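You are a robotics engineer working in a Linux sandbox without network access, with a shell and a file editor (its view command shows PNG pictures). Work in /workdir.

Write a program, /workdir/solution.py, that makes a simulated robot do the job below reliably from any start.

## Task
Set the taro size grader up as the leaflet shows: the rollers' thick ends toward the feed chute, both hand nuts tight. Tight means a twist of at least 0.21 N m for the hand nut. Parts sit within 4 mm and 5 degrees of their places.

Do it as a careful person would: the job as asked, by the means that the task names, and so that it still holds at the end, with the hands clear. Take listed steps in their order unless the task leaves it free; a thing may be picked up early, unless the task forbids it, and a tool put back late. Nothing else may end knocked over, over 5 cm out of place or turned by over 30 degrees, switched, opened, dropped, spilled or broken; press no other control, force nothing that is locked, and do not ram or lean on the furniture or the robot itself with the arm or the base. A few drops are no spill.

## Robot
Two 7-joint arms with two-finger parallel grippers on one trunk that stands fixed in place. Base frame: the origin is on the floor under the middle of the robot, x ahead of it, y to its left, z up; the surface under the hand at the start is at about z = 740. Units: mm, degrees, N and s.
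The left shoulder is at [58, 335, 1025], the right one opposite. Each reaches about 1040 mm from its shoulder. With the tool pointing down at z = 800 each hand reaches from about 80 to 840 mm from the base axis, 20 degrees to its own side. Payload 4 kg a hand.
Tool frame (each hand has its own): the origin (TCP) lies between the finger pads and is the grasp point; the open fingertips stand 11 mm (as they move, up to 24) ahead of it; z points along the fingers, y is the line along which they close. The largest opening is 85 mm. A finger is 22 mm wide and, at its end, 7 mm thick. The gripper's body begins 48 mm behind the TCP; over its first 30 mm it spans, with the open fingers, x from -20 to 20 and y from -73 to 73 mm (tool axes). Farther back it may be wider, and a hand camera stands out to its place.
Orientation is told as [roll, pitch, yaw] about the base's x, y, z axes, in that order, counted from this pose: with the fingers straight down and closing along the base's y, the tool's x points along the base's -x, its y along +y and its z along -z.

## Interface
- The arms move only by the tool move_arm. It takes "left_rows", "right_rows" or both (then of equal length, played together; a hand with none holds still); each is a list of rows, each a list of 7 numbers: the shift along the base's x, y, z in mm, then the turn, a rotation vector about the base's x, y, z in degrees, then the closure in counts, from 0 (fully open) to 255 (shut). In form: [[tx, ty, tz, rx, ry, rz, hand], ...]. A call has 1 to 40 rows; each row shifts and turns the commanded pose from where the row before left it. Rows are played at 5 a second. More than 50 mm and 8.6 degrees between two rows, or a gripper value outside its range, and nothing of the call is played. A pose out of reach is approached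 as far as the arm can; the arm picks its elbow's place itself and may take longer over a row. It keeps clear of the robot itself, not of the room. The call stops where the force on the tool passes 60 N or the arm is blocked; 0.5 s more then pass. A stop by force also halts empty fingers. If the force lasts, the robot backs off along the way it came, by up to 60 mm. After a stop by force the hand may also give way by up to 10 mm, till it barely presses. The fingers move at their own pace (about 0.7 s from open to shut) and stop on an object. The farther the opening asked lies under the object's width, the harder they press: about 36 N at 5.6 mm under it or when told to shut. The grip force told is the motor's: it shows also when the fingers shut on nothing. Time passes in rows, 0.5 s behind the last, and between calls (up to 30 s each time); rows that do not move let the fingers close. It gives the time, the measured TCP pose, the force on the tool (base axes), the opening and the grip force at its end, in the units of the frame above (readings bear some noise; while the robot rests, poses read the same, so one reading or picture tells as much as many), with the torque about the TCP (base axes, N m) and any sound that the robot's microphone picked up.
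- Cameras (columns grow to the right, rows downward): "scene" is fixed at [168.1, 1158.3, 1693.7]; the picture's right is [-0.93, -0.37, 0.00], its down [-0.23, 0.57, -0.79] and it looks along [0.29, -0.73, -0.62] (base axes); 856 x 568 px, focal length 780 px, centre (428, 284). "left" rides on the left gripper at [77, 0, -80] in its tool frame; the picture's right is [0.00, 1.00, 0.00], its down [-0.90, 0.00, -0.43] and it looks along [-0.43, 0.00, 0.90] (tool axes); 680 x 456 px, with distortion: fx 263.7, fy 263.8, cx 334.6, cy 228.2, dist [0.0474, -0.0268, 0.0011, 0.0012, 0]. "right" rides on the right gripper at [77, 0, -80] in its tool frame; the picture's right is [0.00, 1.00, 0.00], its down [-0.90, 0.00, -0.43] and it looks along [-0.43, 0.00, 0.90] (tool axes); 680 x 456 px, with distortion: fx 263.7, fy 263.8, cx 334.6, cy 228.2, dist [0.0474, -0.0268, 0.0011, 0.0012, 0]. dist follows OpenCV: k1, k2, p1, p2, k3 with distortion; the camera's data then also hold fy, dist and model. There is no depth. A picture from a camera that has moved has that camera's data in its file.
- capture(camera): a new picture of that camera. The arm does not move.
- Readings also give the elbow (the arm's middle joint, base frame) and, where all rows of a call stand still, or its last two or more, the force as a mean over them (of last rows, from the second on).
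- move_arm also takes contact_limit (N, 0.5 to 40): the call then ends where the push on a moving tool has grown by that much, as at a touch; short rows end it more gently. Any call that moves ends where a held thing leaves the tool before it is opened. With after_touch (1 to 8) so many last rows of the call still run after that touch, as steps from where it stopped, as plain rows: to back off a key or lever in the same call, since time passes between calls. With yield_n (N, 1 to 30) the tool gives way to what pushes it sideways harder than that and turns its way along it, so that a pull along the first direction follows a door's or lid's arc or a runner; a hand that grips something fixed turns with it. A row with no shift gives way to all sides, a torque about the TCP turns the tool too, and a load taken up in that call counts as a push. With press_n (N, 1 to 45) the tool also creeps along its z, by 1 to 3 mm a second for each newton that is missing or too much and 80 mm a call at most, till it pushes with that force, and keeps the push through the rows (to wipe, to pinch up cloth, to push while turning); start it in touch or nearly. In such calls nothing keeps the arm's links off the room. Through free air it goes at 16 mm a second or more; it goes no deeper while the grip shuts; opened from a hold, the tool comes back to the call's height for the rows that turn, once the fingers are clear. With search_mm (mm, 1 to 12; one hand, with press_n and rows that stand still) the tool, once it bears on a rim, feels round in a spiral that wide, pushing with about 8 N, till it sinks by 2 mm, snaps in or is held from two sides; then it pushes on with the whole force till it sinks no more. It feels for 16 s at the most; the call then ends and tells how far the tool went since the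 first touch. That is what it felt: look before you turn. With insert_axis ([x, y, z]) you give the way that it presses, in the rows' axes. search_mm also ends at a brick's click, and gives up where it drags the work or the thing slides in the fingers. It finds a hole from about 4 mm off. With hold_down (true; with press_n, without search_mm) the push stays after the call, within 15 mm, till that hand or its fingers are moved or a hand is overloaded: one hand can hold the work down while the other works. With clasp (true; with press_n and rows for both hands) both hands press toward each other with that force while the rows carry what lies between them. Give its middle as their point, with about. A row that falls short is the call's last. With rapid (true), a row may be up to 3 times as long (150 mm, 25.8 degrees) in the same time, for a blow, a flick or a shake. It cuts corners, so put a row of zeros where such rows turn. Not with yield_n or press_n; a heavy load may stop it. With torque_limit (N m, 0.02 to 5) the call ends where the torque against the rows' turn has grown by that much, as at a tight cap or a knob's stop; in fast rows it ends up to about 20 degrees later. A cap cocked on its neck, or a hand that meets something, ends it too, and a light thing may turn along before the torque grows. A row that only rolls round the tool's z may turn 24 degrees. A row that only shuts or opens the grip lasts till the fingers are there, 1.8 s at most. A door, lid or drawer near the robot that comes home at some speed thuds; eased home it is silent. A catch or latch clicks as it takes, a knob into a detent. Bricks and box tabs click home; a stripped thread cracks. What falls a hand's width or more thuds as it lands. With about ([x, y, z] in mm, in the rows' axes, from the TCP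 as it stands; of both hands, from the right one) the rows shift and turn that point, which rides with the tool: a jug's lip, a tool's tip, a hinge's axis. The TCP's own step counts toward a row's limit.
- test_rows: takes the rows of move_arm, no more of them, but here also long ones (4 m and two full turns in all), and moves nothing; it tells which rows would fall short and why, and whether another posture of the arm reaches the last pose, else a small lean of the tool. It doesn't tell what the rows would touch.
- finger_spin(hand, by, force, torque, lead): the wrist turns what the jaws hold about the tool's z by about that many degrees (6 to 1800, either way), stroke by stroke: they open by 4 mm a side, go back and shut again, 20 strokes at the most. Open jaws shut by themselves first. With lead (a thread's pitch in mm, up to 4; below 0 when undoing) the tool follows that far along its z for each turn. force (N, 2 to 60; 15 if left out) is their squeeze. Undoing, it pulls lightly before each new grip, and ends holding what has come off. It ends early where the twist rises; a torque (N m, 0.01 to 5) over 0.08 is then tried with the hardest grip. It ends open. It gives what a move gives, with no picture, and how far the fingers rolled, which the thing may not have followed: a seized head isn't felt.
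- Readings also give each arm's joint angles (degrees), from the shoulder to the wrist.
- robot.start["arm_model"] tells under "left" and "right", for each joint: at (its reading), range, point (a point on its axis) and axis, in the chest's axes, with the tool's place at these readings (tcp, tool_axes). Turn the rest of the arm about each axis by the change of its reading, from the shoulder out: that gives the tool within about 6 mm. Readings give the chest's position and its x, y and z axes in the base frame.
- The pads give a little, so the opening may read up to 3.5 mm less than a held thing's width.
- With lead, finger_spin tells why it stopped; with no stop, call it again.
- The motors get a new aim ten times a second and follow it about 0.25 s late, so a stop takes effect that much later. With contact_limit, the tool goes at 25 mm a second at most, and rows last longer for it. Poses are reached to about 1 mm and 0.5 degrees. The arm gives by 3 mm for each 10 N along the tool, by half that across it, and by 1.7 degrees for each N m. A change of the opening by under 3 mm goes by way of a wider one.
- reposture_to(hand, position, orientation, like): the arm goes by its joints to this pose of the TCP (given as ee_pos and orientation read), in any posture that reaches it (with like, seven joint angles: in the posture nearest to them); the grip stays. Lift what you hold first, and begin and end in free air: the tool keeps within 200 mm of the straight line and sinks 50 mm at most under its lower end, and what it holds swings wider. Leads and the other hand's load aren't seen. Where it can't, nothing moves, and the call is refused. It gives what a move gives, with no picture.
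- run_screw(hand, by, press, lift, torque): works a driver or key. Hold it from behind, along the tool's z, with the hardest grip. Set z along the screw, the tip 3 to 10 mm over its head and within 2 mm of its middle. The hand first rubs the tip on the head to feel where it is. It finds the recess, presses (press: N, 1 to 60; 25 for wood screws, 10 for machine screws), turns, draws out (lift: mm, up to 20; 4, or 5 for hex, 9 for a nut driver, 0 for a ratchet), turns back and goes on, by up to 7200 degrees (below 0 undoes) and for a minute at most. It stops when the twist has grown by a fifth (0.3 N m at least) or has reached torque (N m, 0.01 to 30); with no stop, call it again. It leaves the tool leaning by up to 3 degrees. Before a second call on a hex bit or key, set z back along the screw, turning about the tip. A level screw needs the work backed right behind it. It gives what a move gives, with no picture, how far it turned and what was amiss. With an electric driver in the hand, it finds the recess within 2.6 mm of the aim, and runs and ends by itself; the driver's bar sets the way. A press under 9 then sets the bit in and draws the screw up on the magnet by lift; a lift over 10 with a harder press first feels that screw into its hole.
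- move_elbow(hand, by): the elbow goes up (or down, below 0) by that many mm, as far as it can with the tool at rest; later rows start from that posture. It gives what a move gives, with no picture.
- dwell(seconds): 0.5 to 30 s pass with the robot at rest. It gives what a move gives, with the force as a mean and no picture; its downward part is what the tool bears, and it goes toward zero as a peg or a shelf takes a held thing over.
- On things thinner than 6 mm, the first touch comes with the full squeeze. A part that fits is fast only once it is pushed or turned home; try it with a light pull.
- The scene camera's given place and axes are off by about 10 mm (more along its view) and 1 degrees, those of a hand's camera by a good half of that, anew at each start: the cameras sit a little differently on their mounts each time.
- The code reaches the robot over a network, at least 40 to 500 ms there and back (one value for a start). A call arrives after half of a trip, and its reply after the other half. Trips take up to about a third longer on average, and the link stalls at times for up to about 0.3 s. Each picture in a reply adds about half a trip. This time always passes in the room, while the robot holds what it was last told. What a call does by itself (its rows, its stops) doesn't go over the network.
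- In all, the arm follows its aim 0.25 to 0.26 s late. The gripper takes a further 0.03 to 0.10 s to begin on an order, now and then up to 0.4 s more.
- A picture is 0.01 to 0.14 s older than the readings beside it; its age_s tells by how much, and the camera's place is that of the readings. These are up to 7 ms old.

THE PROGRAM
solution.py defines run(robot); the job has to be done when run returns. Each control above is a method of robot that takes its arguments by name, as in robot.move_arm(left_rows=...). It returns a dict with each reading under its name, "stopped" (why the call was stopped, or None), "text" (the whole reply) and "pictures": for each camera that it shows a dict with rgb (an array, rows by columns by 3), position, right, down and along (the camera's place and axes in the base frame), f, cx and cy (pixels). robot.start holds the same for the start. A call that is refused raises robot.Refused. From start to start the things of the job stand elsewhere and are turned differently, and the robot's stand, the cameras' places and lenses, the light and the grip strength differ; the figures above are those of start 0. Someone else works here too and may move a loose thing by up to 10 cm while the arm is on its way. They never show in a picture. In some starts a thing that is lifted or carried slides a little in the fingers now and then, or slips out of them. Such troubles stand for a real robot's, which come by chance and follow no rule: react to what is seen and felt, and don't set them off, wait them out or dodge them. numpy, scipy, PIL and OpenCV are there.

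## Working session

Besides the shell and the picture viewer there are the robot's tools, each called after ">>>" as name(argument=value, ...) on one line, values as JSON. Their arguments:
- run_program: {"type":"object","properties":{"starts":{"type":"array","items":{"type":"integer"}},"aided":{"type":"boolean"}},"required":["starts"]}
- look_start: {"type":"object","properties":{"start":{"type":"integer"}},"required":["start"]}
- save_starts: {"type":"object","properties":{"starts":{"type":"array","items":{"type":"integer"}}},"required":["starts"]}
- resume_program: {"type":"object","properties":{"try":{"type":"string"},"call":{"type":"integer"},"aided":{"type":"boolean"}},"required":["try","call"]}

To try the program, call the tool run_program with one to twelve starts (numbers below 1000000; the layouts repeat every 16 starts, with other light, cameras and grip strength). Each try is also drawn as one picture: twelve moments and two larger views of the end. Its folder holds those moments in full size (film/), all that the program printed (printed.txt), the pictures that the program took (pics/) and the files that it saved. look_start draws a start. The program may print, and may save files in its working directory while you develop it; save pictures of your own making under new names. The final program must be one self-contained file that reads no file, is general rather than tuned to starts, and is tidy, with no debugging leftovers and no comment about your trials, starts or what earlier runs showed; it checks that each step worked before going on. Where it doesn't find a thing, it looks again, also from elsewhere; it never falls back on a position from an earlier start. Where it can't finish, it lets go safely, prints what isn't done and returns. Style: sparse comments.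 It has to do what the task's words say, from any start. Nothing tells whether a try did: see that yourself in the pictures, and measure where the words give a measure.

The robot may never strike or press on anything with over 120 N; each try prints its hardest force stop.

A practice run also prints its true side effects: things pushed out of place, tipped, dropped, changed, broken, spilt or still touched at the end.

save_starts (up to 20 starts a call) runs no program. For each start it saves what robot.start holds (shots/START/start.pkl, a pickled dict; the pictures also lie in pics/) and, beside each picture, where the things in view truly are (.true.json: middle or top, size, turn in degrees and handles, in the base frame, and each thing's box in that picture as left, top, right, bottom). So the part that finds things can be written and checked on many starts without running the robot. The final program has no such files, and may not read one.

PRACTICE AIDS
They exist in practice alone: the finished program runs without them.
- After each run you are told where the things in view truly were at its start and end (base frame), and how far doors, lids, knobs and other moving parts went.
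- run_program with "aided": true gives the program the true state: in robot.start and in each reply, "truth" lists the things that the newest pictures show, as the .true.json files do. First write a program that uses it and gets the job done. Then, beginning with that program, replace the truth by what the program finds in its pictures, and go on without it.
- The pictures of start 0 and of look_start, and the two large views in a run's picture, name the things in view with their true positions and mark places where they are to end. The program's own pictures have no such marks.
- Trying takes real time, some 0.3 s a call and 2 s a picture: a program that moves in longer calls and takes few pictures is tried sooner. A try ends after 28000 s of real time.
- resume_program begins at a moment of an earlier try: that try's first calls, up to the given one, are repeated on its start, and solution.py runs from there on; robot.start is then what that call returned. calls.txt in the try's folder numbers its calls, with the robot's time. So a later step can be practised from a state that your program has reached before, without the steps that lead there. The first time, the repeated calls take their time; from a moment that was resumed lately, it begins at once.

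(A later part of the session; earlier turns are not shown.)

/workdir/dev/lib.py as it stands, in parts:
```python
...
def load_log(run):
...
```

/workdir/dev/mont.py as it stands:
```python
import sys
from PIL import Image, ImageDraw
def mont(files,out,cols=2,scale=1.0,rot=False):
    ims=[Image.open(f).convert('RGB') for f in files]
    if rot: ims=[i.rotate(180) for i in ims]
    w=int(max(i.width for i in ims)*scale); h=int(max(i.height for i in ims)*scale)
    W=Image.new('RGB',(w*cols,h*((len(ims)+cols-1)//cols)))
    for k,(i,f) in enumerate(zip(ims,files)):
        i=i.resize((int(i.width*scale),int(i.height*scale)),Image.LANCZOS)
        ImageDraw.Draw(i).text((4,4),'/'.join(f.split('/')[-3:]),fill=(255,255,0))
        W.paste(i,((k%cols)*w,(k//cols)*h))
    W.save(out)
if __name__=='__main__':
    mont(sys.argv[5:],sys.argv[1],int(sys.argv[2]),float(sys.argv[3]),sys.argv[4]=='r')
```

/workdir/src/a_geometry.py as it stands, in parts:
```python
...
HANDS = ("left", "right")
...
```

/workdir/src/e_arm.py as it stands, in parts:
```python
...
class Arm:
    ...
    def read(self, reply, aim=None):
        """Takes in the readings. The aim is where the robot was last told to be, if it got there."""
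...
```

>>> run_program(starts=[14,7,3,5,17,15,10,2], aided=true)

```text
start 14: the program ran to its end; ended at 95 s after 55 calls; force stops 0; side effects: none; picture: runs/007_start14/film.png
truly, at the start (base frame, mm): green grade cup middle [602.0, -255.0, 768.0], turned -92.0 degrees; yellow grade cup middle [453.0, -432.0, 768.0], turned 41.0 degrees; orange grade cup middle [696.0, -400.0, 768.0], turned -63.0 degrees; red grade cup middle [360.0, -202.0, 768.0], turned 94.0 degrees; stepped roller middle [465.0, 66.0, 770.0], turned -85.0 degrees; keeper bar middle [382.0, 347.0, 745.0], turned 76.0 degrees; stepped roller middle [537.0, 73.0, 770.0], turned -85.0 degrees; keeper bar middle [552.0, 405.0, 745.0], turned -154.0 degrees; feed chute middle [727.0, 397.0, 766.0], turned 170.0 degrees; hand nut middle [732.0, 532.0, 749.0], turned 68.0 degrees; hand nut middle [788.0, 119.0, 750.0], turned 149.0 degrees; roller rest middle [500.0, 69.0, 756.0], turned -85.0 degrees
truly, at the end (base frame, mm): green grade cup middle [602.0, -255.0, 768.0], turned -92.0 degrees; yellow grade cup middle [453.0, -432.0, 768.0], turned 41.0 degrees; orange grade cup middle [696.0, -400.0, 768.0], turned -63.0 degrees; red grade cup middle [360.0, -202.0, 768.0], turned 94.0 degrees; stepped roller middle [465.0, 66.0, 770.0], turned -85.0 degrees; keeper bar middle [382.0, 347.0, 745.0], turned 76.0 degrees; stepped roller middle [537.0, 73.0, 770.0], turned -85.0 degrees; keeper bar middle [552.0, 405.0, 745.0], turned -154.0 degrees; feed chute middle [727.0, 397.0, 766.0], turned 170.0 degrees; hand nut middle [732.0, 532.0, 749.0], turned 68.0 degrees; hand nut middle [788.0, 119.0, 750.0], turned 149.0 degrees
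60.8] off [ 7.75 35.84 -1.52] [605.19  65.16 102.02] 107.7
23 left err [ 1.01 -0.18 -0.1   0.1  -0.   -0.13] elbow [ 341.   334.8 1338.6] off [  2.99 -11.11  -1.19] [637.93  78.03 178.1 ] 174.4
25 left err [-1.55  0.94 -0.25  0.05 -0.   -0.3 ] elbow [ 122.7  278.1 1438. ] off [4.21 4.95 1.07] [493.03  64.33 229.47] 229.1
   [28 t=54.2] move_elbow {'hand': 'left', 'by': 200} stopped= None ['left hand out of reach, approached as far as the arm can: row 1']
28 left err [ 1.47  0.97  3.39 -0.07 -0.2  -0.1 ] elbow [ -52.6  355.  1427.6] off [-5.16 38.68 -4.11] [385.83  61.59 168.99] 175.2
   [31 t=58.9] move_elbow {'hand': 'right', 'by': 200} stopped= None ['right hand out of reach, approached as far as the arm can: row 1']
31 right err [ 1.11 -0.35  3.01  0.08  0.1  -0.18] elbow [ 244.7 -366.8 1400.2] off [  1.3  -33.38  -3.31] [582.83  52.88 179.49] 173.3
33 right err [-1.29 -1.2  -4.54 -0.06 -0.2  -0.09] elbow [ 184.  -271.9 1424. ] off [ 18.54 -20.91   0.59] [559.38  60.55 135.39] 131.3
36 right err [ 0.44 -0.45  0.18 -0.1   0.11  0.05] elbow [ 332.8 -121.8 1274. ] off [-0.26  2.3   8.87] [703.44  81.13  51.88] 53.2
39 right err [-0.32  0.65  0.89 -0.01  0.2   0.17] elbow [ 350.3 -254.4 1318. ] off [ 17.54 -37.97  -4.15] [656.97  76.12 156.05] 149.4
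   [42 t=75.8] move_elbow {'hand': 'right', 'by': 200} stopped= None ['right hand out of reach, approached as far as the arm can: row 1']
   [43 t=77.2] move_elbow {'hand': 'right', 'by': 200} stopped= None ['right hand out of reach, approached as far as the arm can: row 1']
44 right err [-0.31 -0.49 -0.43 -0.1  -0.22  0.14] elbow [ 330.6 -306.  1346.9] off [ 19.39 -46.87  -6.64] [618.17  67.25 252.27] 243.6
47 right err [-0.19 -0.43  0.93  0.1  -0.3  -0.13] elbow [ 339.3 -323.2 1336.2] off [-1.16 -3.79 -1.72] [639.62  78.49 177.07] 177.6
49 right err [ 1.34 -0.35 -0.91 -0.08 -0.1  -0.1 ] elbow [ 130.4 -283.  1439.3] off [ 10.12 -10.14   2.63] [495.18  64.67 131.31] 130.3
   [52 t=92.1] move_elbow {'hand': 'right', 'by': 200} stopped= None ['right hand out of reach, approached as far as the arm can: row 1']
   [53 t=93.2] move_elbow {'hand': 'right', 'by': 200} stopped= None ['right hand out of reach, approached as far as the arm can: row 1']
   [54 t=94.3] move_elbow {'hand': 'right', 'by': 200} stopped= None ['right hand out of reach, approached as far as the arm can: row 1']
54 right err [-2.34 -0.29 -1.7  -0.05 -0.    0.19] elbow [ -59.7 -379.  1425. ] off [ -5.1  -64.29  -4.52] [385.67  62.48 191.09] 178.5

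start 7: the program ran to its end; ended at 86 s after 55 calls; force stops 0; side effects: none; picture: runs/007_start7/film.png
truly, at the start (base frame, mm): green grade cup middle [724.0, -387.0, 768.0], turned -110.0 degrees; yellow grade cup middle [438.0, -528.0, 768.0], turned 17.0 degrees; orange grade cup middle [676.0, -530.0, 768.0], turned 171.0 degrees; red grade cup middle [475.0, -353.0, 768.0], turned -78.0 degrees; stepped roller middle [465.0, -41.0, 770.0], turned -94.0 degrees; keeper bar middle [355.0, 265.0, 745.0], turned 6.0 degrees; stepped roller middle [537.0, -45.0, 770.0], turned -94.0 degrees; keeper bar middle [534.0, 259.0, 745.0], turned -128.0 degrees; feed chute middle [615.0, 434.0, 766.0], turned 122.0 degrees; hand nut middle [667.0, 260.0, 749.0], turned -171.0 degrees; hand nut middle [332.0, 42.0, 749.0], turned 170.0 degrees; roller rest middle [500.0, -43.0, 756.0], turned -94.0 degrees
truly, at the end (base frame, mm): green grade cup middle [724.0, -387.0, 768.0], turned -110.0 degrees; yellow grade cup middle [438.0, -528.0, 768.0], turned 17.0 degrees; orange grade cup middle [676.0, -530.0, 768.0], turned 171.0 degrees; red grade cup middle [475.0, -353.0, 768.0], turned -78.0 degrees; stepped roller middle [465.0, -41.0, 770.0], turned -94.0 degrees; keeper bar middle [355.0, 265.0, 745.0], turned 6.0 degrees; stepped roller middle [537.0, -45.0, 770.0], turned -94.0 degrees; keeper bar middle [534.0, 259.0, 745.0], turned -128.0 degrees; feed chute middle [615.0, 434.0, 766.0], turned 122.0 degrees; hand nut middle [667.0, 260.0, 749.0], turned -171.0 degrees; hand nut middle [332.0, 42.0, 749.0], turned 170.0 degrees
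  2.28] [492.63  64.39 228.55] 229.7
   [26 t=47.3] move_elbow {'hand': 'left', 'by': 200} stopped= None ['left hand out of reach, approached as far as the arm can: row 1']
   [27 t=48.2] move_elbow {'hand': 'left', 'by': 200} stopped= None ['left hand out of reach, approached as far as the arm can: row 1']
   [28 t=49.1] move_elbow {'hand': 'left', 'by': 200} stopped= None ['left hand out of reach, approached as far as the arm can: row 1']
28 left err [ 0.13  4.88  0.56 -0.13 -0.2   0.1 ] elbow [ -55.2  375.8 1427.5] off [-3.98 58.08 -2.86] [386.08  62.26 169.89] 180.8
   [31 t=53.2] move_elbow {'hand': 'right', 'by': 200} stopped= None ['right hand out of reach, approached as far as the arm can: row 1']
31 right err [ 1.81  0.08 -0.68 -0.24 -0.    0.09] elbow [ 245.5 -384.1 1396.1] off [  3.39 -51.49  -7.1 ] [586.04  53.76 178.87] 168.8
33 right err [-2.41 -0.88  0.38 -0.1  -0.   -0.  ] elbow [ 196.2 -282.7 1421.3] off [ 30.62 -33.04  -1.34] [557.02  59.56 135.12] 128.1
36 right err [ 0.42  0.43  1.22  0.    0.08 -0.09] elbow [ 321.8 -196.3 1325. ] off [  7.85 -11.55   1.83] [652.68  69.46  57.25] 55.900000000000006
   [40 t=66.0] move_elbow {'hand': 'right', 'by': 200} stopped= None ['right hand out of reach, approached as far as the arm can: row 1']
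40 right err [-1.56  0.65  0.94 -0.09  0.1  -0.17] elbow [ 334.6 -317.2 1346.7] off [ 15.47 -50.83  -0.88] [626.46  71.24 164.38] 155.7
   [43 t=69.3] move_elbow {'hand': 'right', 'by': 200} stopped= None ['right hand out of reach, approached as far as the arm can: row 1']
   [44 t=70.5] move_elbow {'hand': 'right', 'by': 200} stopped= None ['right hand out of reach, approached as far as the arm can: row 1']
   [46 t=74.0] move_elbow {'hand': 'right', 'by': 200} stopped= None ['right hand out of reach, approached as far as the arm can: row 1']
46 right err [ 0.08  0.95 -0.66 -0.    0.07  0.24] elbow [ 306.7 -334.9 1365.6] off [  4.37 -29.77  -0.51] [599.98  64.71 261.75] 256.7
49 right err [ 0.01 -0.77  0.51 -0.   -0.1  -0.07] elbow [ 335.9 -349.4 1341.4] off [ 0.14 15.69  1.95] [637.93  78.09 185.6 ] 189.8
51 right err [ 0.4   1.19 -0.78  0.13 -0.1  -0.2 ] elbow [ 122.5 -279.  1439.6] off [ 4.56 -5.07  2.7 ] [493.71  64.36 131.9 ] 132.0
   [54 t=86.0] move_elbow {'hand': 'right', 'by': 200} stopped= None ['right hand out of reach, approached as far as the arm can: row 1']
54 right err [-0.2   0.62 -0.78  0.03 -0.2  -0.1 ] elbow [ -57.6 -352.5 1430.4] off [ -6.95 -37.78  -0.59] [388.35  62.42 191.71] 185.4

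start 3: the program ran to its end; ended at 91 s after 53 calls; force stops 0; side effects: none; picture: runs/007_start3/film.png
truly, at the start (base frame, mm): green grade cup middle [625.0, -270.0, 768.0], turned -115.0 degrees; yellow grade cup middle [460.0, -391.0, 768.0], turned -119.0 degrees; orange grade cup middle [768.0, -429.0, 768.0], turned 49.0 degrees; red grade cup middle [419.0, -207.0, 768.0], turned -9.0 degrees; stepped roller middle [477.0, 67.0, 770.0], turned -91.0 degrees; keeper bar middle [513.0, 339.0, 745.0], turned 79.0 degrees; stepped roller middle [549.0, 66.0, 770.0], turned -91.0 degrees; keeper bar middle [565.0, 454.0, 745.0], turned 132.0 degrees; feed chute middle [717.0, 415.0, 766.0], turned -143.0 degrees; hand nut middle [383.0, 173.0, 749.0], turned 172.0 degrees; hand nut middle [876.0, 247.0, 749.0], turned 77.0 degrees; roller rest middle [512.0, 66.0, 756.0], turned -91.0 degrees
truly, at the end (base frame, mm): green grade cup middle [625.0, -270.0, 768.0], turned -115.0 degrees; yellow grade cup middle [460.0, -391.0, 768.0], turned -119.0 degrees; orange grade cup middle [768.0, -429.0, 768.0], turned 49.0 degrees; red grade cup middle [419.0, -207.0, 768.0], turned -9.0 degrees; stepped roller middle [477.0, 67.0, 770.0], turned -91.0 degrees; keeper bar middle [513.0, 339.0, 745.0], turned 79.0 degrees; stepped roller middle [549.0, 66.0, 770.0], turned -91.0 degrees; keeper bar middle [565.0, 454.0, 745.0], turned 132.0 degrees; feed chute middle [717.0, 415.0, 766.0], turned -143.0 degrees; hand nut middle [383.0, 173.0, 749.0], turned 172.0 degrees; hand nut middle [876.0, 247.0, 749.0], turned 77.0 degrees
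 off [ 1.65 -1.92 -1.88] [490.87  63.97 229.6 ] 227.9
   [24 t=49.3] move_elbow {'hand': 'left', 'by': 200} stopped= None ['left hand out of reach, approached as far as the arm can: row 1']
   [25 t=50.3] move_elbow {'hand': 'left', 'by': 200} stopped= None ['left hand out of reach, approached as far as the arm can: row 1']
   [26 t=51.4] move_elbow {'hand': 'left', 'by': 200} stopped= None ['left hand out of reach, approached as far as the arm can: row 1']
26 left err [ 2.1  -0.3   2.81  0.17  0.1   0.1 ] elbow [ -55.6  373.5 1427.4] off [-6.83 57.3  -3.68] [385.    61.43 168.9 ] 179.7
28 right err [ 1.71  1.33  0.73 -0.16  0.   -0.09] elbow [ 242.  -355.4 1403.1] off [ -1.08 -21.89  -1.09] [583.33  53.33 179.29] 176.0
30 right err [-0.96 -3.38  3.18 -0.16  0.   -0.09] elbow [ 183.  -263.8 1421.8] off [ 13.55 -15.67  -0.23] [557.21  59.48 134.72] 131.8
33 right err [ 0.5   2.61 -0.38 -0.1   0.09 -0.56] elbow [ 319.5 -119.7 1284.3] off [-3.41  6.8   4.86] [693.47  78.7   50.7 ] 53.2
36 right err [-0.68 -1.12 -0.34 -0.01  0.1   0.07] elbow [ 344.1 -250.1 1327.7] off [ 20.18 -33.32  -3.46] [647.62  74.82 154.77] 148.9
   [39 t=71.0] move_elbow {'hand': 'right', 'by': 200} stopped= None ['right hand out of reach, approached as far as the arm can: row 1']
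   [41 t=74.7] move_elbow {'hand': 'right', 'by': 200} stopped= None ['right hand out of reach, approached as far as the arm can: row 1']
   [42 t=76.0] move_elbow {'hand': 'right', 'by': 200} stopped= None ['right hand out of reach, approached as far as the arm can: row 1']
42 right err [-0.49  1.48 -1.72  0.    0.   -0.03] elbow [ 310.2 -284.8 1358.4] off [  7.25 -24.29  -2.43] [608.79  66.25 251.55] 247.3
45 right err [-1.55 -0.08  0.17 -0.   -0.3  -0.13] elbow [ 324.9 -301.  1350.9] off [-2.89 18.35  1.14] [624.96  76.42 176.29] 180.9
47 right err [ 0.21 -1.64  0.94  0.23 -0.   -0.2 ] elbow [ 122.2 -274.1 1438. ] off [ 1.91 -0.65  1.07] [492.25  63.94 131.19] 132.6
   [50 t=88.7] move_elbow {'hand': 'right', 'by': 200} stopped= None ['right hand out of reach, approached as far as the arm can: row 1']
   [51 t=89.7] move_elbow {'hand': 'right', 'by': 200} stopped= None ['right hand out of reach, approached as far as the arm can: row 1']
   [52 t=90.8] move_elbow {'hand': 'right', 'by': 200} stopped= None ['right hand out of reach, approached as far as the arm can: row 1']
52 right err [-1.39 -0.35 -0.7  -0.2  -0.   -0.  ] elbow [ -55.7 -377.5 1424.1] off [ -2.23 -62.41  -5.45] [385.01  62.3  190.97] 180.1

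start 5: the program ran to its end; ended at 85 s after 57 calls; force stops 0; side effects: none; picture: runs/007_start5/film.png
truly, at the start (base frame, mm): green grade cup middle [757.0, -254.0, 768.0], turned 170.0 degrees; yellow grade cup middle [564.0, -435.0, 768.0], turned -31.0 degrees; orange grade cup middle [887.0, -402.0, 768.0], turned -89.0 degrees; red grade cup middle [505.0, -231.0, 768.0], turned -171.0 degrees; stepped roller middle [476.0, 83.0, 770.0], turned -91.0 degrees; keeper bar middle [483.0, 477.0, 745.0], turned -126.0 degrees; stepped roller middle [548.0, 82.0, 770.0], turned -91.0 degrees; keeper bar middle [412.0, 337.0, 745.0], turned -75.0 degrees; feed chute middle [724.0, 489.0, 766.0], turned -29.0 degrees; hand nut middle [613.0, 336.0, 749.0], turned 63.0 degrees; hand nut middle [366.0, -36.0, 749.0], turned -12.0 degrees; roller rest middle [512.0, 83.0, 756.0], turned -91.0 degrees
truly, at the end (base frame, mm): green grade cup middle [757.0, -254.0, 768.0], turned 170.0 degrees; yellow grade cup middle [564.0, -435.0, 768.0], turned -31.0 degrees; orange grade cup middle [887.0, -402.0, 768.0], turned -89.0 degrees; red grade cup middle [505.0, -231.0, 768.0], turned -171.0 degrees; stepped roller middle [476.0, 83.0, 770.0], turned -91.0 degrees; keeper bar middle [483.0, 477.0, 745.0], turned -126.0 degrees; stepped roller middle [548.0, 82.0, 770.0], turned -91.0 degrees; keeper bar middle [412.0, 337.0, 745.0], turned -75.0 degrees; feed chute middle [724.0, 489.0, 766.0], turned -29.0 degrees; hand nut middle [613.0, 336.0, 749.0], turned 63.0 degrees; hand nut middle [366.0, -36.0, 749.0], turned -12.0 degrees
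8 1360.2] off [ 6.94 24.66 -1.51] [606.25  65.51 102.06] 105.9
25 left err [ 0.77 -0.21  1.45 -0.1  -0.    0.22] elbow [ 341.9  330.4 1337.7] off [  3.03 -21.38  -1.46] [637.87  77.87 177.55] 172.5
27 left err [-1.14 -1.47  1.81 -0.    0.   -0.  ] elbow [ 119.8  271.4 1439.1] off [ 1.1  -2.86  1.95] [490.71  63.84 228.92] 227.6
   [30 t=50.6] move_elbow {'hand': 'left', 'by': 200} stopped= None ['left hand out of reach, approached as far as the arm can: row 1']
   [31 t=51.4] move_elbow {'hand': 'left', 'by': 200} stopped= None ['left hand out of reach, approached as far as the arm can: row 1']
   [32 t=52.3] move_elbow {'hand': 'left', 'by': 200} stopped= None ['left hand out of reach, approached as far as the arm can: row 1']
32 left err [ 0.47 -2.13  1.46 -0.07 -0.1  -0.1 ] elbow [ -53.   377.2 1427.6] off [-3.96 62.57 -3.61] [386.11  61.91 168.01] 179.7
34 right err [ 0.1   2.12 -1.24 -0.16  0.   -0.09] elbow [ 242.1 -368.3 1403.8] off [  1.56 -34.94  -0.32] [584.38  53.55 179.5 ] 173.0
36 right err [ 0.46  0.07 -0.96 -0.16  0.   -0.09] elbow [ 186.1 -275.5 1423.3] off [ 19.75 -26.02   0.67] [559.23  59.96 135.63] 131.0
39 right err [-0.39  1.12 -0.34  0.24 -0.   -0.06] elbow [ 328.  -122.6 1272.9] off [-0.04 -0.32  4.94] [700.82  77.82  52.08] 52.3
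42 right err [-0.8   0.33 -1.79  0.09  0.2   0.12] elbow [ 361.9 -251.7 1308.5] off [ 22.42 -42.38  -3.01] [669.21  78.5  156.72] 149.3
   [45 t=69.7] move_elbow {'hand': 'right', 'by': 200} stopped= None ['right hand out of reach, approached as far as the arm can: row 1']
46 right err [-0.32  0.24  0.33  0.1   0.18  0.15] elbow [ 328.6 -282.3 1341.1] off [  7.87 -28.88  -2.34] [631.43  69.1  253.2 ] 248.4
49 right err [-0.32  0.67  1.34  0.1  -0.   -0.08] elbow [ 349.6 -301.2 1328.6] off [ 0.76 12.83  0.3 ] [650.72  79.9  177.18] 180.8
51 right err [ 1.7   0.84  0.43 -0.1  -0.   -0.  ] elbow [ 119.8 -275.5 1435.5] off [ 0.61 -3.3  -1.18] [494.22  64.31 131.54] 132.4
   [54 t=83.1] move_elbow {'hand': 'right', 'by': 200} stopped= None ['right hand out of reach, approached as far as the arm can: row 1']
   [55 t=83.9] move_elbow {'hand': 'right', 'by': 200} stopped= None ['right hand out of reach, approached as far as the arm can: row 1']
   [56 t=84.8] move_elbow {'hand': 'right', 'by': 200} stopped= None ['right hand out of reach, approached as far as the arm can: row 1']
56 right err [-0.35 -1.48  1.07  0.05 -0.1  -0.19] elbow [ -57.4 -372.6 1427.2] off [ -6.62 -57.25  -4.03] [386.29  61.89 191.33] 180.4

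start 17: the program ran to its end; ended at 83 s after 50 calls; force stops 0; side effects: none; picture: runs/007_start17/film.png
truly, at the start (base frame, mm): green grade cup middle [696.0, -228.0, 768.0], turned -94.0 degrees; yellow grade cup middle [528.0, -379.0, 768.0], turned 2.0 degrees; orange grade cup middle [705.0, -372.0, 768.0], turned -152.0 degrees; red grade cup middle [465.0, -238.0, 768.0], turned 87.0 degrees; stepped roller middle [477.0, 27.0, 770.0], turned -94.0 degrees; keeper bar middle [520.0, 343.0, 745.0], turned 113.0 degrees; stepped roller middle [549.0, 21.0, 770.0], turned -94.0 degrees; keeper bar middle [689.0, 549.0, 745.0], turned -6.0 degrees; feed chute middle [479.0, 475.0, 766.0], turned 24.0 degrees; hand nut middle [773.0, 366.0, 749.0], turned -63.0 degrees; hand nut middle [873.0, 377.0, 749.0], turned -27.0 degrees; roller rest middle [512.0, 24.0, 756.0], turned -94.0 degrees
truly, at the end (base frame, mm): green grade cup middle [696.0, -228.0, 768.0], turned -94.0 degrees; yellow grade cup middle [528.0, -379.0, 768.0], turned 2.0 degrees; orange grade cup middle [705.0, -372.0, 768.0], turned -152.0 degrees; red grade cup middle [465.0, -238.0, 768.0], turned 87.0 degrees; stepped roller middle [477.0, 27.0, 770.0], turned -94.0 degrees; keeper bar middle [520.0, 343.0, 745.0], turned 113.0 degrees; stepped roller middle [549.0, 21.0, 770.0], turned -94.0 degrees; keeper bar middle [689.0, 549.0, 745.0], turned -6.0 degrees; feed chute middle [479.0, 475.0, 766.0], turned 24.0 degrees; hand nut middle [773.0, 366.0, 749.0], turned -63.0 degrees; hand nut middle [873.0, 377.0, 749.0], turned -27.0 degrees
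] off [ 5.7  30.31 -1.52] [605.01  65.49 101.55] 106.3
18 left err [-0.4  -1.11 -0.19 -0.2  -0.2  -0.05] elbow [ 340.8  322.7 1342. ] off [  3.04 -21.44   0.86] [636.31  78.01 177.58] 172.6
20 left err [-1.07 -0.26 -0.28  0.1   0.2  -0.  ] elbow [ 119.9  275.5 1436.8] off [ 1.4   1.   -0.44] [491.71  64.19 229.42] 228.0
   [23 t=46.0] move_elbow {'hand': 'left', 'by': 200} stopped= None ['left hand out of reach, approached as far as the arm can: row 1']
   [24 t=46.9] move_elbow {'hand': 'left', 'by': 200} stopped= None ['left hand out of reach, approached as far as the arm can: row 1']
   [25 t=47.9] move_elbow {'hand': 'left', 'by': 200} stopped= None ['left hand out of reach, approached as far as the arm can: row 1']
25 left err [-0.47  0.34  0.13  0.15 -0.1  -0.19] elbow [ -54.1  373.3 1426.9] off [-2.42 57.43 -3.31] [385.69  62.2  169.3 ] 179.5
27 right err [-1.13  0.42 -0.49  0.1  -0.1   0.  ] elbow [ 243.  -343.1 1404.2] off [ 2.24 -9.52 -1.48] [580.55  53.18 179.48] 178.5
29 right err [-1.03 -0.01  0.54 -0.   -0.1  -0.  ] elbow [ 174.9 -258.4 1422.5] off [ 7.41 -7.27 -0.97] [555.63  59.54 135.16] 134.8
32 right err [ 0.48  0.93  0.03  0.2  -0.11 -0.03] elbow [ 314.7 -116.5 1282. ] off [-11.28  14.31   1.26] [692.33  77.96  50.75] 55.400000000000006
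35 right err [ 0.75 -0.62  0.14 -0.1  -0.1   0.05] elbow [ 340.1 -239.6 1330.5] off [ 10.9  -20.     2.08] [650.6   75.48 155.51] 152.9
   [38 t=66.5] move_elbow {'hand': 'right', 'by': 200} stopped= None ['right hand out of reach, approached as far as the arm can: row 1']
39 right err [-0.11  0.13  0.3   0.1   0.02 -0.15] elbow [ 321.5 -311.  1352.2] off [ 15.23 -47.79  -7.43] [609.14  66.14 252.28] 243.9
42 right err [ 0.27  0.07 -0.31 -0.1  -0.    0.15] elbow [ 332.8 -325.  1345.7] off [ 1.38 -2.62 -1.85] [628.18  76.63 176.48] 177.5
44 right err [-0.96 -0.75  0.71 -0.18  0.1  -0.1 ] elbow [ 126.  -282.1 1435.8] off [ 5.91 -8.66 -1.3 ] [491.5  64.2 130.5] 129.7
   [47 t=80.5] move_elbow {'hand': 'right', 'by': 200} stopped= None ['right hand out of reach, approached as far as the arm can: row 1']
   [48 t=81.5] move_elbow {'hand': 'right', 'by': 200} stopped= None ['right hand out of reach, approached as far as the arm can: row 1']
   [49 t=82.4] move_elbow {'hand': 'right', 'by': 200} stopped= None ['right hand out of reach, approached as far as the arm can: row 1']
49 right err [ 0.44  1.69  1.25  0.13 -0.3  -0.1 ] elbow [ -56.2 -380.  1424.4] off [ -8.05 -66.3   -6.33] [386.01  62.3  192.33] 180.0

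start 15: the program ran to its end; ended at 101 s after 54 calls; force stops 0; side effects: none; picture: runs/007_start15/film.png
truly, at the start (base frame, mm): green grade cup middle [733.0, -356.0, 768.0], turned -122.0 degrees; yellow grade cup middle [548.0, -531.0, 768.0], turned 150.0 degrees; orange grade cup middle [694.0, -556.0, 768.0], turned 94.0 degrees; red grade cup middle [512.0, -335.0, 768.0], turned -112.0 degrees; stepped roller middle [475.0, -49.0, 770.0], turned -87.0 degrees; keeper bar middle [470.0, 396.0, 745.0], turned 69.0 degrees; stepped roller middle [547.0, -45.0, 770.0], turned -87.0 degrees; keeper bar middle [500.0, 216.0, 745.0], turned -74.0 degrees; feed chute middle [830.0, 290.0, 766.0], turned 75.0 degrees; hand nut middle [468.0, 313.0, 749.0], turned 134.0 degrees; hand nut middle [398.0, 34.0, 749.0], turned -53.0 degrees; roller rest middle [510.0, -47.0, 756.0], turned -87.0 degrees
truly, at the end (base frame, mm): green grade cup middle [733.0, -356.0, 768.0], turned -122.0 degrees; yellow grade cup middle [548.0, -531.0, 768.0], turned 150.0 degrees; orange grade cup middle [694.0, -556.0, 768.0], turned 94.0 degrees; red grade cup middle [512.0, -335.0, 768.0], turned -112.0 degrees; stepped roller middle [475.0, -49.0, 770.0], turned -87.0 degrees; keeper bar middle [470.0, 396.0, 745.0], turned 69.0 degrees; stepped roller middle [547.0, -45.0, 770.0], turned -87.0 degrees; keeper bar middle [500.0, 216.0, 745.0], turned -74.0 degrees; feed chute middle [830.0, 290.0, 766.0], turned 75.0 degrees; hand nut middle [468.0, 313.0, 749.0], turned 134.0 degrees; hand nut middle [398.0, 34.0, 749.0], turned -53.0 degrees
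None ['left hand out of reach, approached as far as the arm can: row 1']
21 left err [-0.83  0.65  1.47 -0.2  -0.37  0.23] elbow [ 330.8  288.7 1346.3] off [19.98 47.57 -3.86] [621.81  68.09 111.26] 119.4
23 left err [ 0.27 -0.71  4.12 -0.   -0.2  -0.02] elbow [ 335.9  302.3 1340.8] off [ 0.22  0.05 -1.16] [632.77  77.04 186.67] 185.8
25 left err [-1.66  1.42 -3.83 -0.07  0.1  -0.2 ] elbow [ 127.3  282.5 1440.3] off [9.4  7.29 2.67] [493.57  64.74 229.65] 230.2
   [28 t=57.3] move_elbow {'hand': 'left', 'by': 200} stopped= None ['left hand out of reach, approached as far as the arm can: row 1']
28 left err [-0.66 -1.78  2.65 -0.08  0.    0.29] elbow [ -53.2  319.4 1429.4] off [-3.16  5.54 -1.1 ] [383.33  61.66 167.5 ] 167.4
   [31 t=62.2] move_elbow {'hand': 'right', 'by': 200} stopped= None ['right hand out of reach, approached as far as the arm can: row 1']
31 right err [-0.24 -0.39  1.35 -0.1  -0.2  -0.  ] elbow [ 246.6 -379.5 1396.1] off [  4.1  -47.04  -6.92] [585.03  53.58 179.16] 170.3
33 right err [ 0.33  2.7  -2.66 -0.16 -0.1  -0.09] elbow [ 189.3 -280.4 1420.1] off [ 24.36 -29.32  -3.19] [558.9   60.13 136.03] 130.0
36 right err [-1.03 -0.06  2.87  0.2   0.29 -0.09] elbow [ 315.  -184.6 1329. ] off [ 6.25 -2.46  2.69] [648.32  68.55  56.61] 56.0
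   [40 t=77.5] move_elbow {'hand': 'right', 'by': 200} stopped= None ['right hand out of reach, approached as far as the arm can: row 1']
40 right err [-0.94  1.58 -2.04 -0.12 -0.1   0.17] elbow [ 327.1 -300.  1349.2] off [ 12.77 -34.68  -1.96] [623.77  71.36 164.11] 157.9
   [43 t=81.8] move_elbow {'hand': 'right', 'by': 200} stopped= None ['right hand out of reach, approached as far as the arm can: row 1']
   [45 t=85.8] move_elbow {'hand': 'right', 'by': 200} stopped= None ['right hand out of reach, approached as far as the arm can: row 1']
45 right err [ 0.41  0.96  0.3  -0.    0.07  0.19] elbow [ 304.5 -341.  1366. ] off [  6.72 -37.65  -3.12] [594.74  63.95 261.8 ] 255.0
48 right err [-0.28 -0.23  0.52 -0.3   0.1  -0.12] elbow [ 331.5 -353.5 1346.7] off [1.46 8.74 2.21] [631.72  76.91 185.64] 188.7
50 right err [ 2.15 -0.81 -0.88  0.28  0.    0.1 ] elbow [ 121.1 -277.6 1435.6] off [ 2.4  -5.07 -1.18] [495.07  64.25 131.71] 131.5
   [53 t=100.3] move_elbow {'hand': 'right', 'by': 200} stopped= None ['right hand out of reach, approached as far as the arm can: row 1']
53 right err [-0.99  0.39  0.72 -0.1  -0.2  -0.  ] elbow [ -57.7 -343.  1427. ] off [ -6.98 -28.33  -4.3 ] [386.72  62.02 191.4 ] 186.9

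start 10: the program ran to its end; ended at 87 s after 51 calls; force stops 0; side effects: none; picture: runs/007_start10/film.png
truly, at the start (base frame, mm): green grade cup middle [757.0, -365.0, 768.0], turned -99.0 degrees; yellow grade cup middle [529.0, -518.0, 768.0], turned -17.0 degrees; orange grade cup middle [811.0, -514.0, 768.0], turned 123.0 degrees; red grade cup middle [474.0, -360.0, 768.0], turned 43.0 degrees; stepped roller middle [463.0, 14.0, 770.0], turned -100.0 degrees; keeper bar middle [743.0, 322.0, 745.0], turned 174.0 degrees; stepped roller middle [534.0, 2.0, 770.0], turned -100.0 degrees; keeper bar middle [511.0, 332.0, 745.0], turned -88.0 degrees; feed chute middle [552.0, 430.0, 766.0], turned 75.0 degrees; hand nut middle [398.0, 263.0, 749.0], turned 17.0 degrees; hand nut middle [653.0, 254.0, 749.0], turned -147.0 degrees; roller rest middle [497.0, 8.0, 756.0], turned -100.0 degrees
truly, at the end (base frame, mm): green grade cup middle [757.0, -365.0, 768.0], turned -99.0 degrees; yellow grade cup middle [529.0, -518.0, 768.0], turned -17.0 degrees; orange grade cup middle [811.0, -514.0, 768.0], turned 123.0 degrees; red grade cup middle [474.0, -360.0, 768.0], turned 43.0 degrees; stepped roller middle [463.0, 14.0, 770.0], turned -100.0 degrees; keeper bar middle [743.0, 322.0, 745.0], turned 174.0 degrees; stepped roller middle [534.0, 2.0, 770.0], turned -100.0 degrees; keeper bar middle [511.0, 332.0, 745.0], turned -88.0 degrees; feed chute middle [552.0, 430.0, 766.0], turned 75.0 degrees; hand nut middle [398.0, 263.0, 749.0], turned 17.0 degrees; hand nut middle [653.0, 254.0, 749.0], turned -147.0 degrees
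3 -16.24   2.07] [641.95  78.42 187.82] 183.4
20 left err [-0.3  -0.76 -1.07  0.03  0.1  -0.2 ] elbow [ 122.4  270.9 1437.2] off [ 3.87 -3.85 -0.05] [492.6   64.36 229.28] 227.6
   [23 t=46.6] move_elbow {'hand': 'left', 'by': 200} stopped= None ['left hand out of reach, approached as far as the arm can: row 1']
   [24 t=47.6] move_elbow {'hand': 'left', 'by': 200} stopped= None ['left hand out of reach, approached as far as the arm can: row 1']
   [25 t=48.6] move_elbow {'hand': 'left', 'by': 200} stopped= None ['left hand out of reach, approached as far as the arm can: row 1']
25 left err [-0.31  2.33 -1.7  -0.1  -0.1  -0.  ] elbow [ -59.2  377.9 1428.4] off [-6.58 61.8  -1.62] [387.15  62.61 169.19] 180.3
   [28 t=53.0] move_elbow {'hand': 'right', 'by': 200} stopped= None ['right hand out of reach, approached as far as the arm can: row 1']
28 right err [-2.38 -1.04 -3.8  -0.16  0.   -0.09] elbow [ 241.  -364.3 1404. ] off [  3.63 -31.77  -2.04] [581.45  53.43 178.97] 173.4
30 right err [ 6.72 -2.22  3.31  0.04 -0.   -0.09] elbow [ 187.6 -268.8 1419.4] off [ 15.01 -21.8   -1.04] [563.43  59.89 136.13] 132.2
33 right err [-0.26  1.29 -0.08  0.3   0.11  0.02] elbow [ 310.8 -177.8 1329.3] off [-3.02  9.51  3.89] [650.66  68.82  58.18] 60.900000000000006
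36 right err [-1.73  0.22  1.3  -0.1  -0.    0.04] elbow [ 337.4 -310.3 1341.3] off [ 13.66 -42.38  -3.71] [629.7   71.73 165.49] 158.3
   [39 t=69.1] move_elbow {'hand': 'right', 'by': 200} stopped= None ['right hand out of reach, approached as far as the arm can: row 1']
   [40 t=70.5] move_elbow {'hand': 'right', 'by': 200} stopped= None ['right hand out of reach, approached as far as the arm can: row 1']
   [42 t=74.1] move_elbow {'hand': 'right', 'by': 200} stopped= None ['right hand out of reach, approached as far as the arm can: row 1']
42 right err [-0.8  -1.41  0.21  0.   -0.22  0.11] elbow [ 310.6 -339.1 1360.8] off [  4.46 -32.26  -3.5 ] [602.01  64.84 263.05] 258.2
45 right err [ 0.71 -0.09 -0.39  0.1  -0.1  -0.06] elbow [ 343.9 -349.9 1335.5] off [ 0.34 18.09  2.36] [646.08  79.44 186.81] 191.1
47 right err [-2.21  0.98  1.05 -0.12 -0.1   0.1 ] elbow [ 120.7 -275.1 1439.1] off [ 2.46 -1.4   2.07] [491.45  64.16 130.9 ] 131.8
   [50 t=86.7] move_elbow {'hand': 'right', 'by': 200} stopped= None ['right hand out of reach, approached as far as the arm can: row 1']
50 right err [-0.55  1.47  0.71 -0.25  0.1  -0.19] elbow [ -59.2 -368.6 1423. ] off [ -7.24 -53.9   -7.46] [385.25  61.8  191.59] 182.0

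start 2: the program ran to its end; ended at 93 s after 60 calls; force stops 0; side effects: none; picture: runs/007_start2/film.png
truly, at the start (base frame, mm): green grade cup middle [631.0, -232.0, 768.0], turned -108.0 degrees; yellow grade cup middle [480.0, -383.0, 768.0], turned -5.0 degrees; orange grade cup middle [762.0, -304.0, 768.0], turned 8.0 degrees; red grade cup middle [376.0, -151.0, 768.0], turned -163.0 degrees; stepped roller middle [484.0, 45.0, 770.0], turned -90.0 degrees; keeper bar middle [554.0, 411.0, 745.0], turned -85.0 degrees; stepped roller middle [556.0, 45.0, 770.0], turned -90.0 degrees; keeper bar middle [387.0, 69.0, 745.0], turned -158.0 degrees; feed chute middle [858.0, 389.0, 766.0], turned -139.0 degrees; hand nut middle [568.0, 338.0, 749.0], turned -172.0 degrees; hand nut middle [432.0, 426.0, 749.0], turned 79.0 degrees; roller rest middle [519.0, 45.0, 756.0], turned -90.0 degrees
truly, at the end (base frame, mm): green grade cup middle [631.0, -232.0, 768.0], turned -108.0 degrees; yellow grade cup middle [480.0, -383.0, 768.0], turned -5.0 degrees; orange grade cup middle [762.0, -304.0, 768.0], turned 8.0 degrees; red grade cup middle [376.0, -151.0, 768.0], turned -163.0 degrees; stepped roller middle [484.0, 45.0, 770.0], turned -90.0 degrees; keeper bar middle [554.0, 411.0, 745.0], turned -85.0 degrees; stepped roller middle [556.0, 45.0, 770.0], turned -90.0 degrees; keeper bar middle [387.0, 69.0, 745.0], turned -158.0 degrees; feed chute middle [858.0, 389.0, 766.0], turned -139.0 degrees; hand nut middle [568.0, 338.0, 749.0], turned -172.0 degrees; hand nut middle [432.0, 426.0, 749.0], turned 79.0 degrees
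['left hand out of reach, approached as far as the arm can: row 1']
28 left err [-0.08 -0.57  0.22 -0.1  -0.    0.2 ] elbow [ 340.   273.2 1332.5] off [  7.29 -71.86  -8.73] [635.89  77.71 177.67] 163.2
   [31 t=54.8] move_elbow {'hand': 'left', 'by': 200} stopped= None ['left hand out of reach, approached as far as the arm can: row 1']
31 left err [-0.5   1.34  2.    0.17 -0.1   0.2 ] elbow [  84.5  232.9 1432.7] off [-33.59 -36.41  -3.42] [494.18  64.18 228.28] 217.1
   [34 t=59.2] move_elbow {'hand': 'left', 'by': 200} stopped= None ['left hand out of reach, approached as far as the arm can: row 1']
   [35 t=60.1] move_elbow {'hand': 'left', 'by': 200} stopped= None ['left hand out of reach, approached as far as the arm can: row 1']
   [36 t=60.9] move_elbow {'hand': 'left', 'by': 200} stopped= None ['left hand out of reach, approached as far as the arm can: row 1']
36 left err [ 0.94  0.26 -0.74  0.13 -0.1  -0.1 ] elbow [ -58.5  382.8 1427.3] off [-8.54 69.36 -4.54] [389.98  62.15 168.63] 181.7
38 right err [ 0.97  0.79 -1.28 -0.34 -0.3   0.09] elbow [ 243.9 -351.6 1401.1] off [  1.26 -18.66  -3.34] [584.3   54.   178.76] 176.3
40 right err [ 3.11 -0.22  0.93  0.04  0.1  -0.09] elbow [ 178.9 -260.5 1423.2] off [  9.62 -10.19   0.67] [558.51  59.62 135.59] 134.0
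43 right err [0.13 2.39 1.72 0.1  0.14 0.17] elbow [ 320.1 -118.5 1277.9] off [-7.42  7.85  3.21] [696.07  78.87  51.27] 54.2
46 right err [-1.92 -0.32  1.98 -0.12 -0.2   0.2 ] elbow [ 344.8 -244.7 1325.4] off [ 13.31 -28.24   0.86] [653.77  75.9  156.06] 151.7
   [49 t=78.5] move_elbow {'hand': 'right', 'by': 200} stopped= None ['right hand out of reach, approached as far as the arm can: row 1']
   [51 t=81.8] move_elbow {'hand': 'right', 'by': 200} stopped= None ['right hand out of reach, approached as far as the arm can: row 1']
51 right err [-0.5  -0.84 -0.11 -0.2  -0.13  0.18] elbow [ 318.2 -294.  1351.7] off [  9.45 -33.66  -4.95] [613.4   66.45 252.48] 247.1
54 right err [ 0.66  0.65  0.54  0.2  -0.   -0.  ] elbow [ 338.5 -307.5 1342.6] off [ 0.26 13.09  1.5 ] [635.87  77.67 177.41] 180.9
56 right err [ 1.02 -2.79 -0.27  0.08  0.    0.1 ] elbow [ 124.  -276.3 1439.7] off [ 2.87 -3.79  3.09] [494.42  64.39 130.71] 131.5
   [59 t=93.2] move_elbow {'hand': 'right', 'by': 200} stopped= None ['right hand out of reach, approached as far as the arm can: row 1']
59 right err [ 0.56  1.3  -2.47  0.15  0.2  -0.19] elbow [ -59.6 -367.1 1427.4] off [ -7.1  -54.03  -2.13] [387.15  62.59 192.49] 182.5
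```

```bash
cd /workdir; ls runs
```

```text
003_start14
004_start0
005_start0
006_start0
007_start10
007_start14
007_start15
007_start17
007_start2
007_start3
007_start5
007_start7
```

```bash
cd /workdir; cat > /tmp/t2.py <<'E'
exec(open('dev/lib.py').read())
for run in ['runs/007_start14','runs/007_start10']:
    log=load_log(run)
    for h in HANDS[1:]:
        cmd=np.array(log[0][2][h+'_ee_pos'],float); prev=cmd.copy()
        for n,(name,kw,r) in enumerate(log):
            if name=='move_arm' and h+'_rows' in kw:
                rows=np.array(kw[h+'_rows']); d=rows[:,:3].sum(0); cmd=cmd+d; p=np.array(r[h+'_ee_pos'])
                print(n,h,len(rows),'d',d.round(0),'cum err',p-cmd,'step err',p-prev-d,'rest' if not rows[-1,:6].any() else ''); prev=p
            elif name=='move_elbow' and kw['hand']==h:
                p=np.array(r[h+'_ee_pos']); print(n,'   elbow',p-prev); prev=p
E
python3 /tmp/t2.py | head -48; python3 dev/mont.py /tmp/a.png 4 0.7 n $(ls runs/007_start14/pics/*.png | tail -17 | head -16)
```

```text
1 right 7 d [-29. -60. -10.] cum err [-0.11 -0.32  0.43] step err [-0.11 -0.32  0.43] 
2 right 8 d [-33. -69. -12.] cum err [ 0.48 -0.91  0.61] step err [ 0.59 -0.58  0.18] 
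3 right 12 d [-41. -86. -15.] cum err [0.57 0.54 0.21] step err [ 0.09  1.44 -0.41] rest
30 right 10 d [350.  40.   0.] cum err [ 2.49 -0.03 -2.13] step err [ 1.92 -0.56 -2.33] rest
31    elbow [0.  0.3 0.1]
33 right 9 d [-142.  270.   22.] cum err [-0.6   1.24  1.46] step err [-3.09  0.97  3.49] rest
35 right 7 d [ 58.  68. -64.] cum err [0.37 1.88 0.73] step err [ 0.97  0.64 -0.73] 
36 right 8 d [ 50.  59. -55.] cum err [0.11 0.96 1.19] step err [-0.25 -0.92  0.46] rest
38 right 6 d [  0. -74.  -0.] cum err [0.23 0.59 0.99] step err [ 0.12 -0.36 -0.2 ] 
39 right 9 d [  0. -86.  -0.] cum err [-0.36  0.46  0.27] step err [-0.59 -0.13 -0.72] rest
41 right 7 d [  0. -43.   0.] cum err [-0.15  0.67  1.12] step err [0.2  0.21 0.84] 
42    elbow [-0.1  0.3 -0.4]
43    elbow [0.1 0.  0.1]
44 right 8 d [  0. -37.   0.] cum err [-0.73  0.6   1.25] step err [-0.57 -0.37  0.43] rest
46 right 8 d [  0. -80.   0.] cum err [-1.73  1.49  0.28] step err [-1.    0.88 -0.98] 
47 right 7 d [  1. -50.   0.] cum err [-0.86  1.44 -0.11] step err [ 0.86 -0.05 -0.39] rest
49 right 11 d [-266.  242.   65.] cum err [0.45 1.47 1.71] step err [1.31 0.03 1.82] rest
51 right 10 d [ -51. -310.   30.] cum err [-3.21  1.29  1.9 ] step err [-3.66 -0.17  0.19] rest
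52    elbow [0.1 0.2 0. ]
53    elbow [0. 0. 0.]
54    elbow [0. 0. 0.]
1 right 7 d [-47. -43.   0.] cum err [-1.17 -0.74 -0.35] step err [-1.17 -0.74 -0.35] 
2 right 8 d [-54. -49.   0.] cum err [ 0.61 -0.98 -0.6 ] step err [ 1.78 -0.24 -0.25] 
3 right 12 d [-68. -62.   0.] cum err [ 2.11 -0.48  0.16] step err [1.5  0.5  0.76] rest
27 right 10 d [350.  40.  -0.] cum err [-2.88  0.23  2.91] step err [-4.98  0.71  2.76] rest
28    elbow [-0.4  0.4 -0.6]
30 right 9 d [-137.  269.   17.] cum err [4.51 2.55 2.61] step err [7.79 1.92 0.29] rest
32 right 8 d [ 62.  15. -71.] cum err [2.05 0.34 1.26] step err [-2.46 -2.22 -1.34] 
33 right 7 d [ 41.  12. -43.] cum err [0.77 0.59 1.08] step err [-1.28  0.25 -0.18] rest
35 right 6 d [  0. -74.   0.] cum err [ 2.72 -1.27  0.98] step err [ 1.95 -1.85 -0.1 ] 
36 right 9 d [  0. -86.   0.] cum err [ 0.36 -0.24 -0.28] step err [-2.36  1.02 -1.26] rest
38 right 7 d [  0. -43.   0.] cum err [ 1.87  0.3  -0.65] step err [ 1.5   0.54 -0.37] 
39    elbow [-0.1  0.3 -0.1]
40    elbow [ 0.1 -0.2  0.3]
41 right 8 d [  0. -37.   1.] cum err [ 0.45 -0.59 -0.5 ] step err [-1.41 -0.99 -0.05] rest
42    elbow [-0.1  0.   0.1]
44 right 8 d [  0. -80.   0.] cum err [ 2.42  0.04 -0.7 ] step err [ 2.07  0.62 -0.3 ] 
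45 right 7 d [ -0. -50.   0.] cum err [ 2.17 -0.    0.07] step err [-0.25 -0.04  0.77] rest
47 right 12 d [-269.  343.   65.] cum err [-0.35 -1.04 -1.64] step err [-2.52 -1.04 -1.71] rest
49 right 10 d [ -49. -310.   30.] cum err [ 0.79 -1.88 -1.5 ] step err [ 1.14 -0.84  0.14] rest
50    elbow [0.  0.1 0.1]
```

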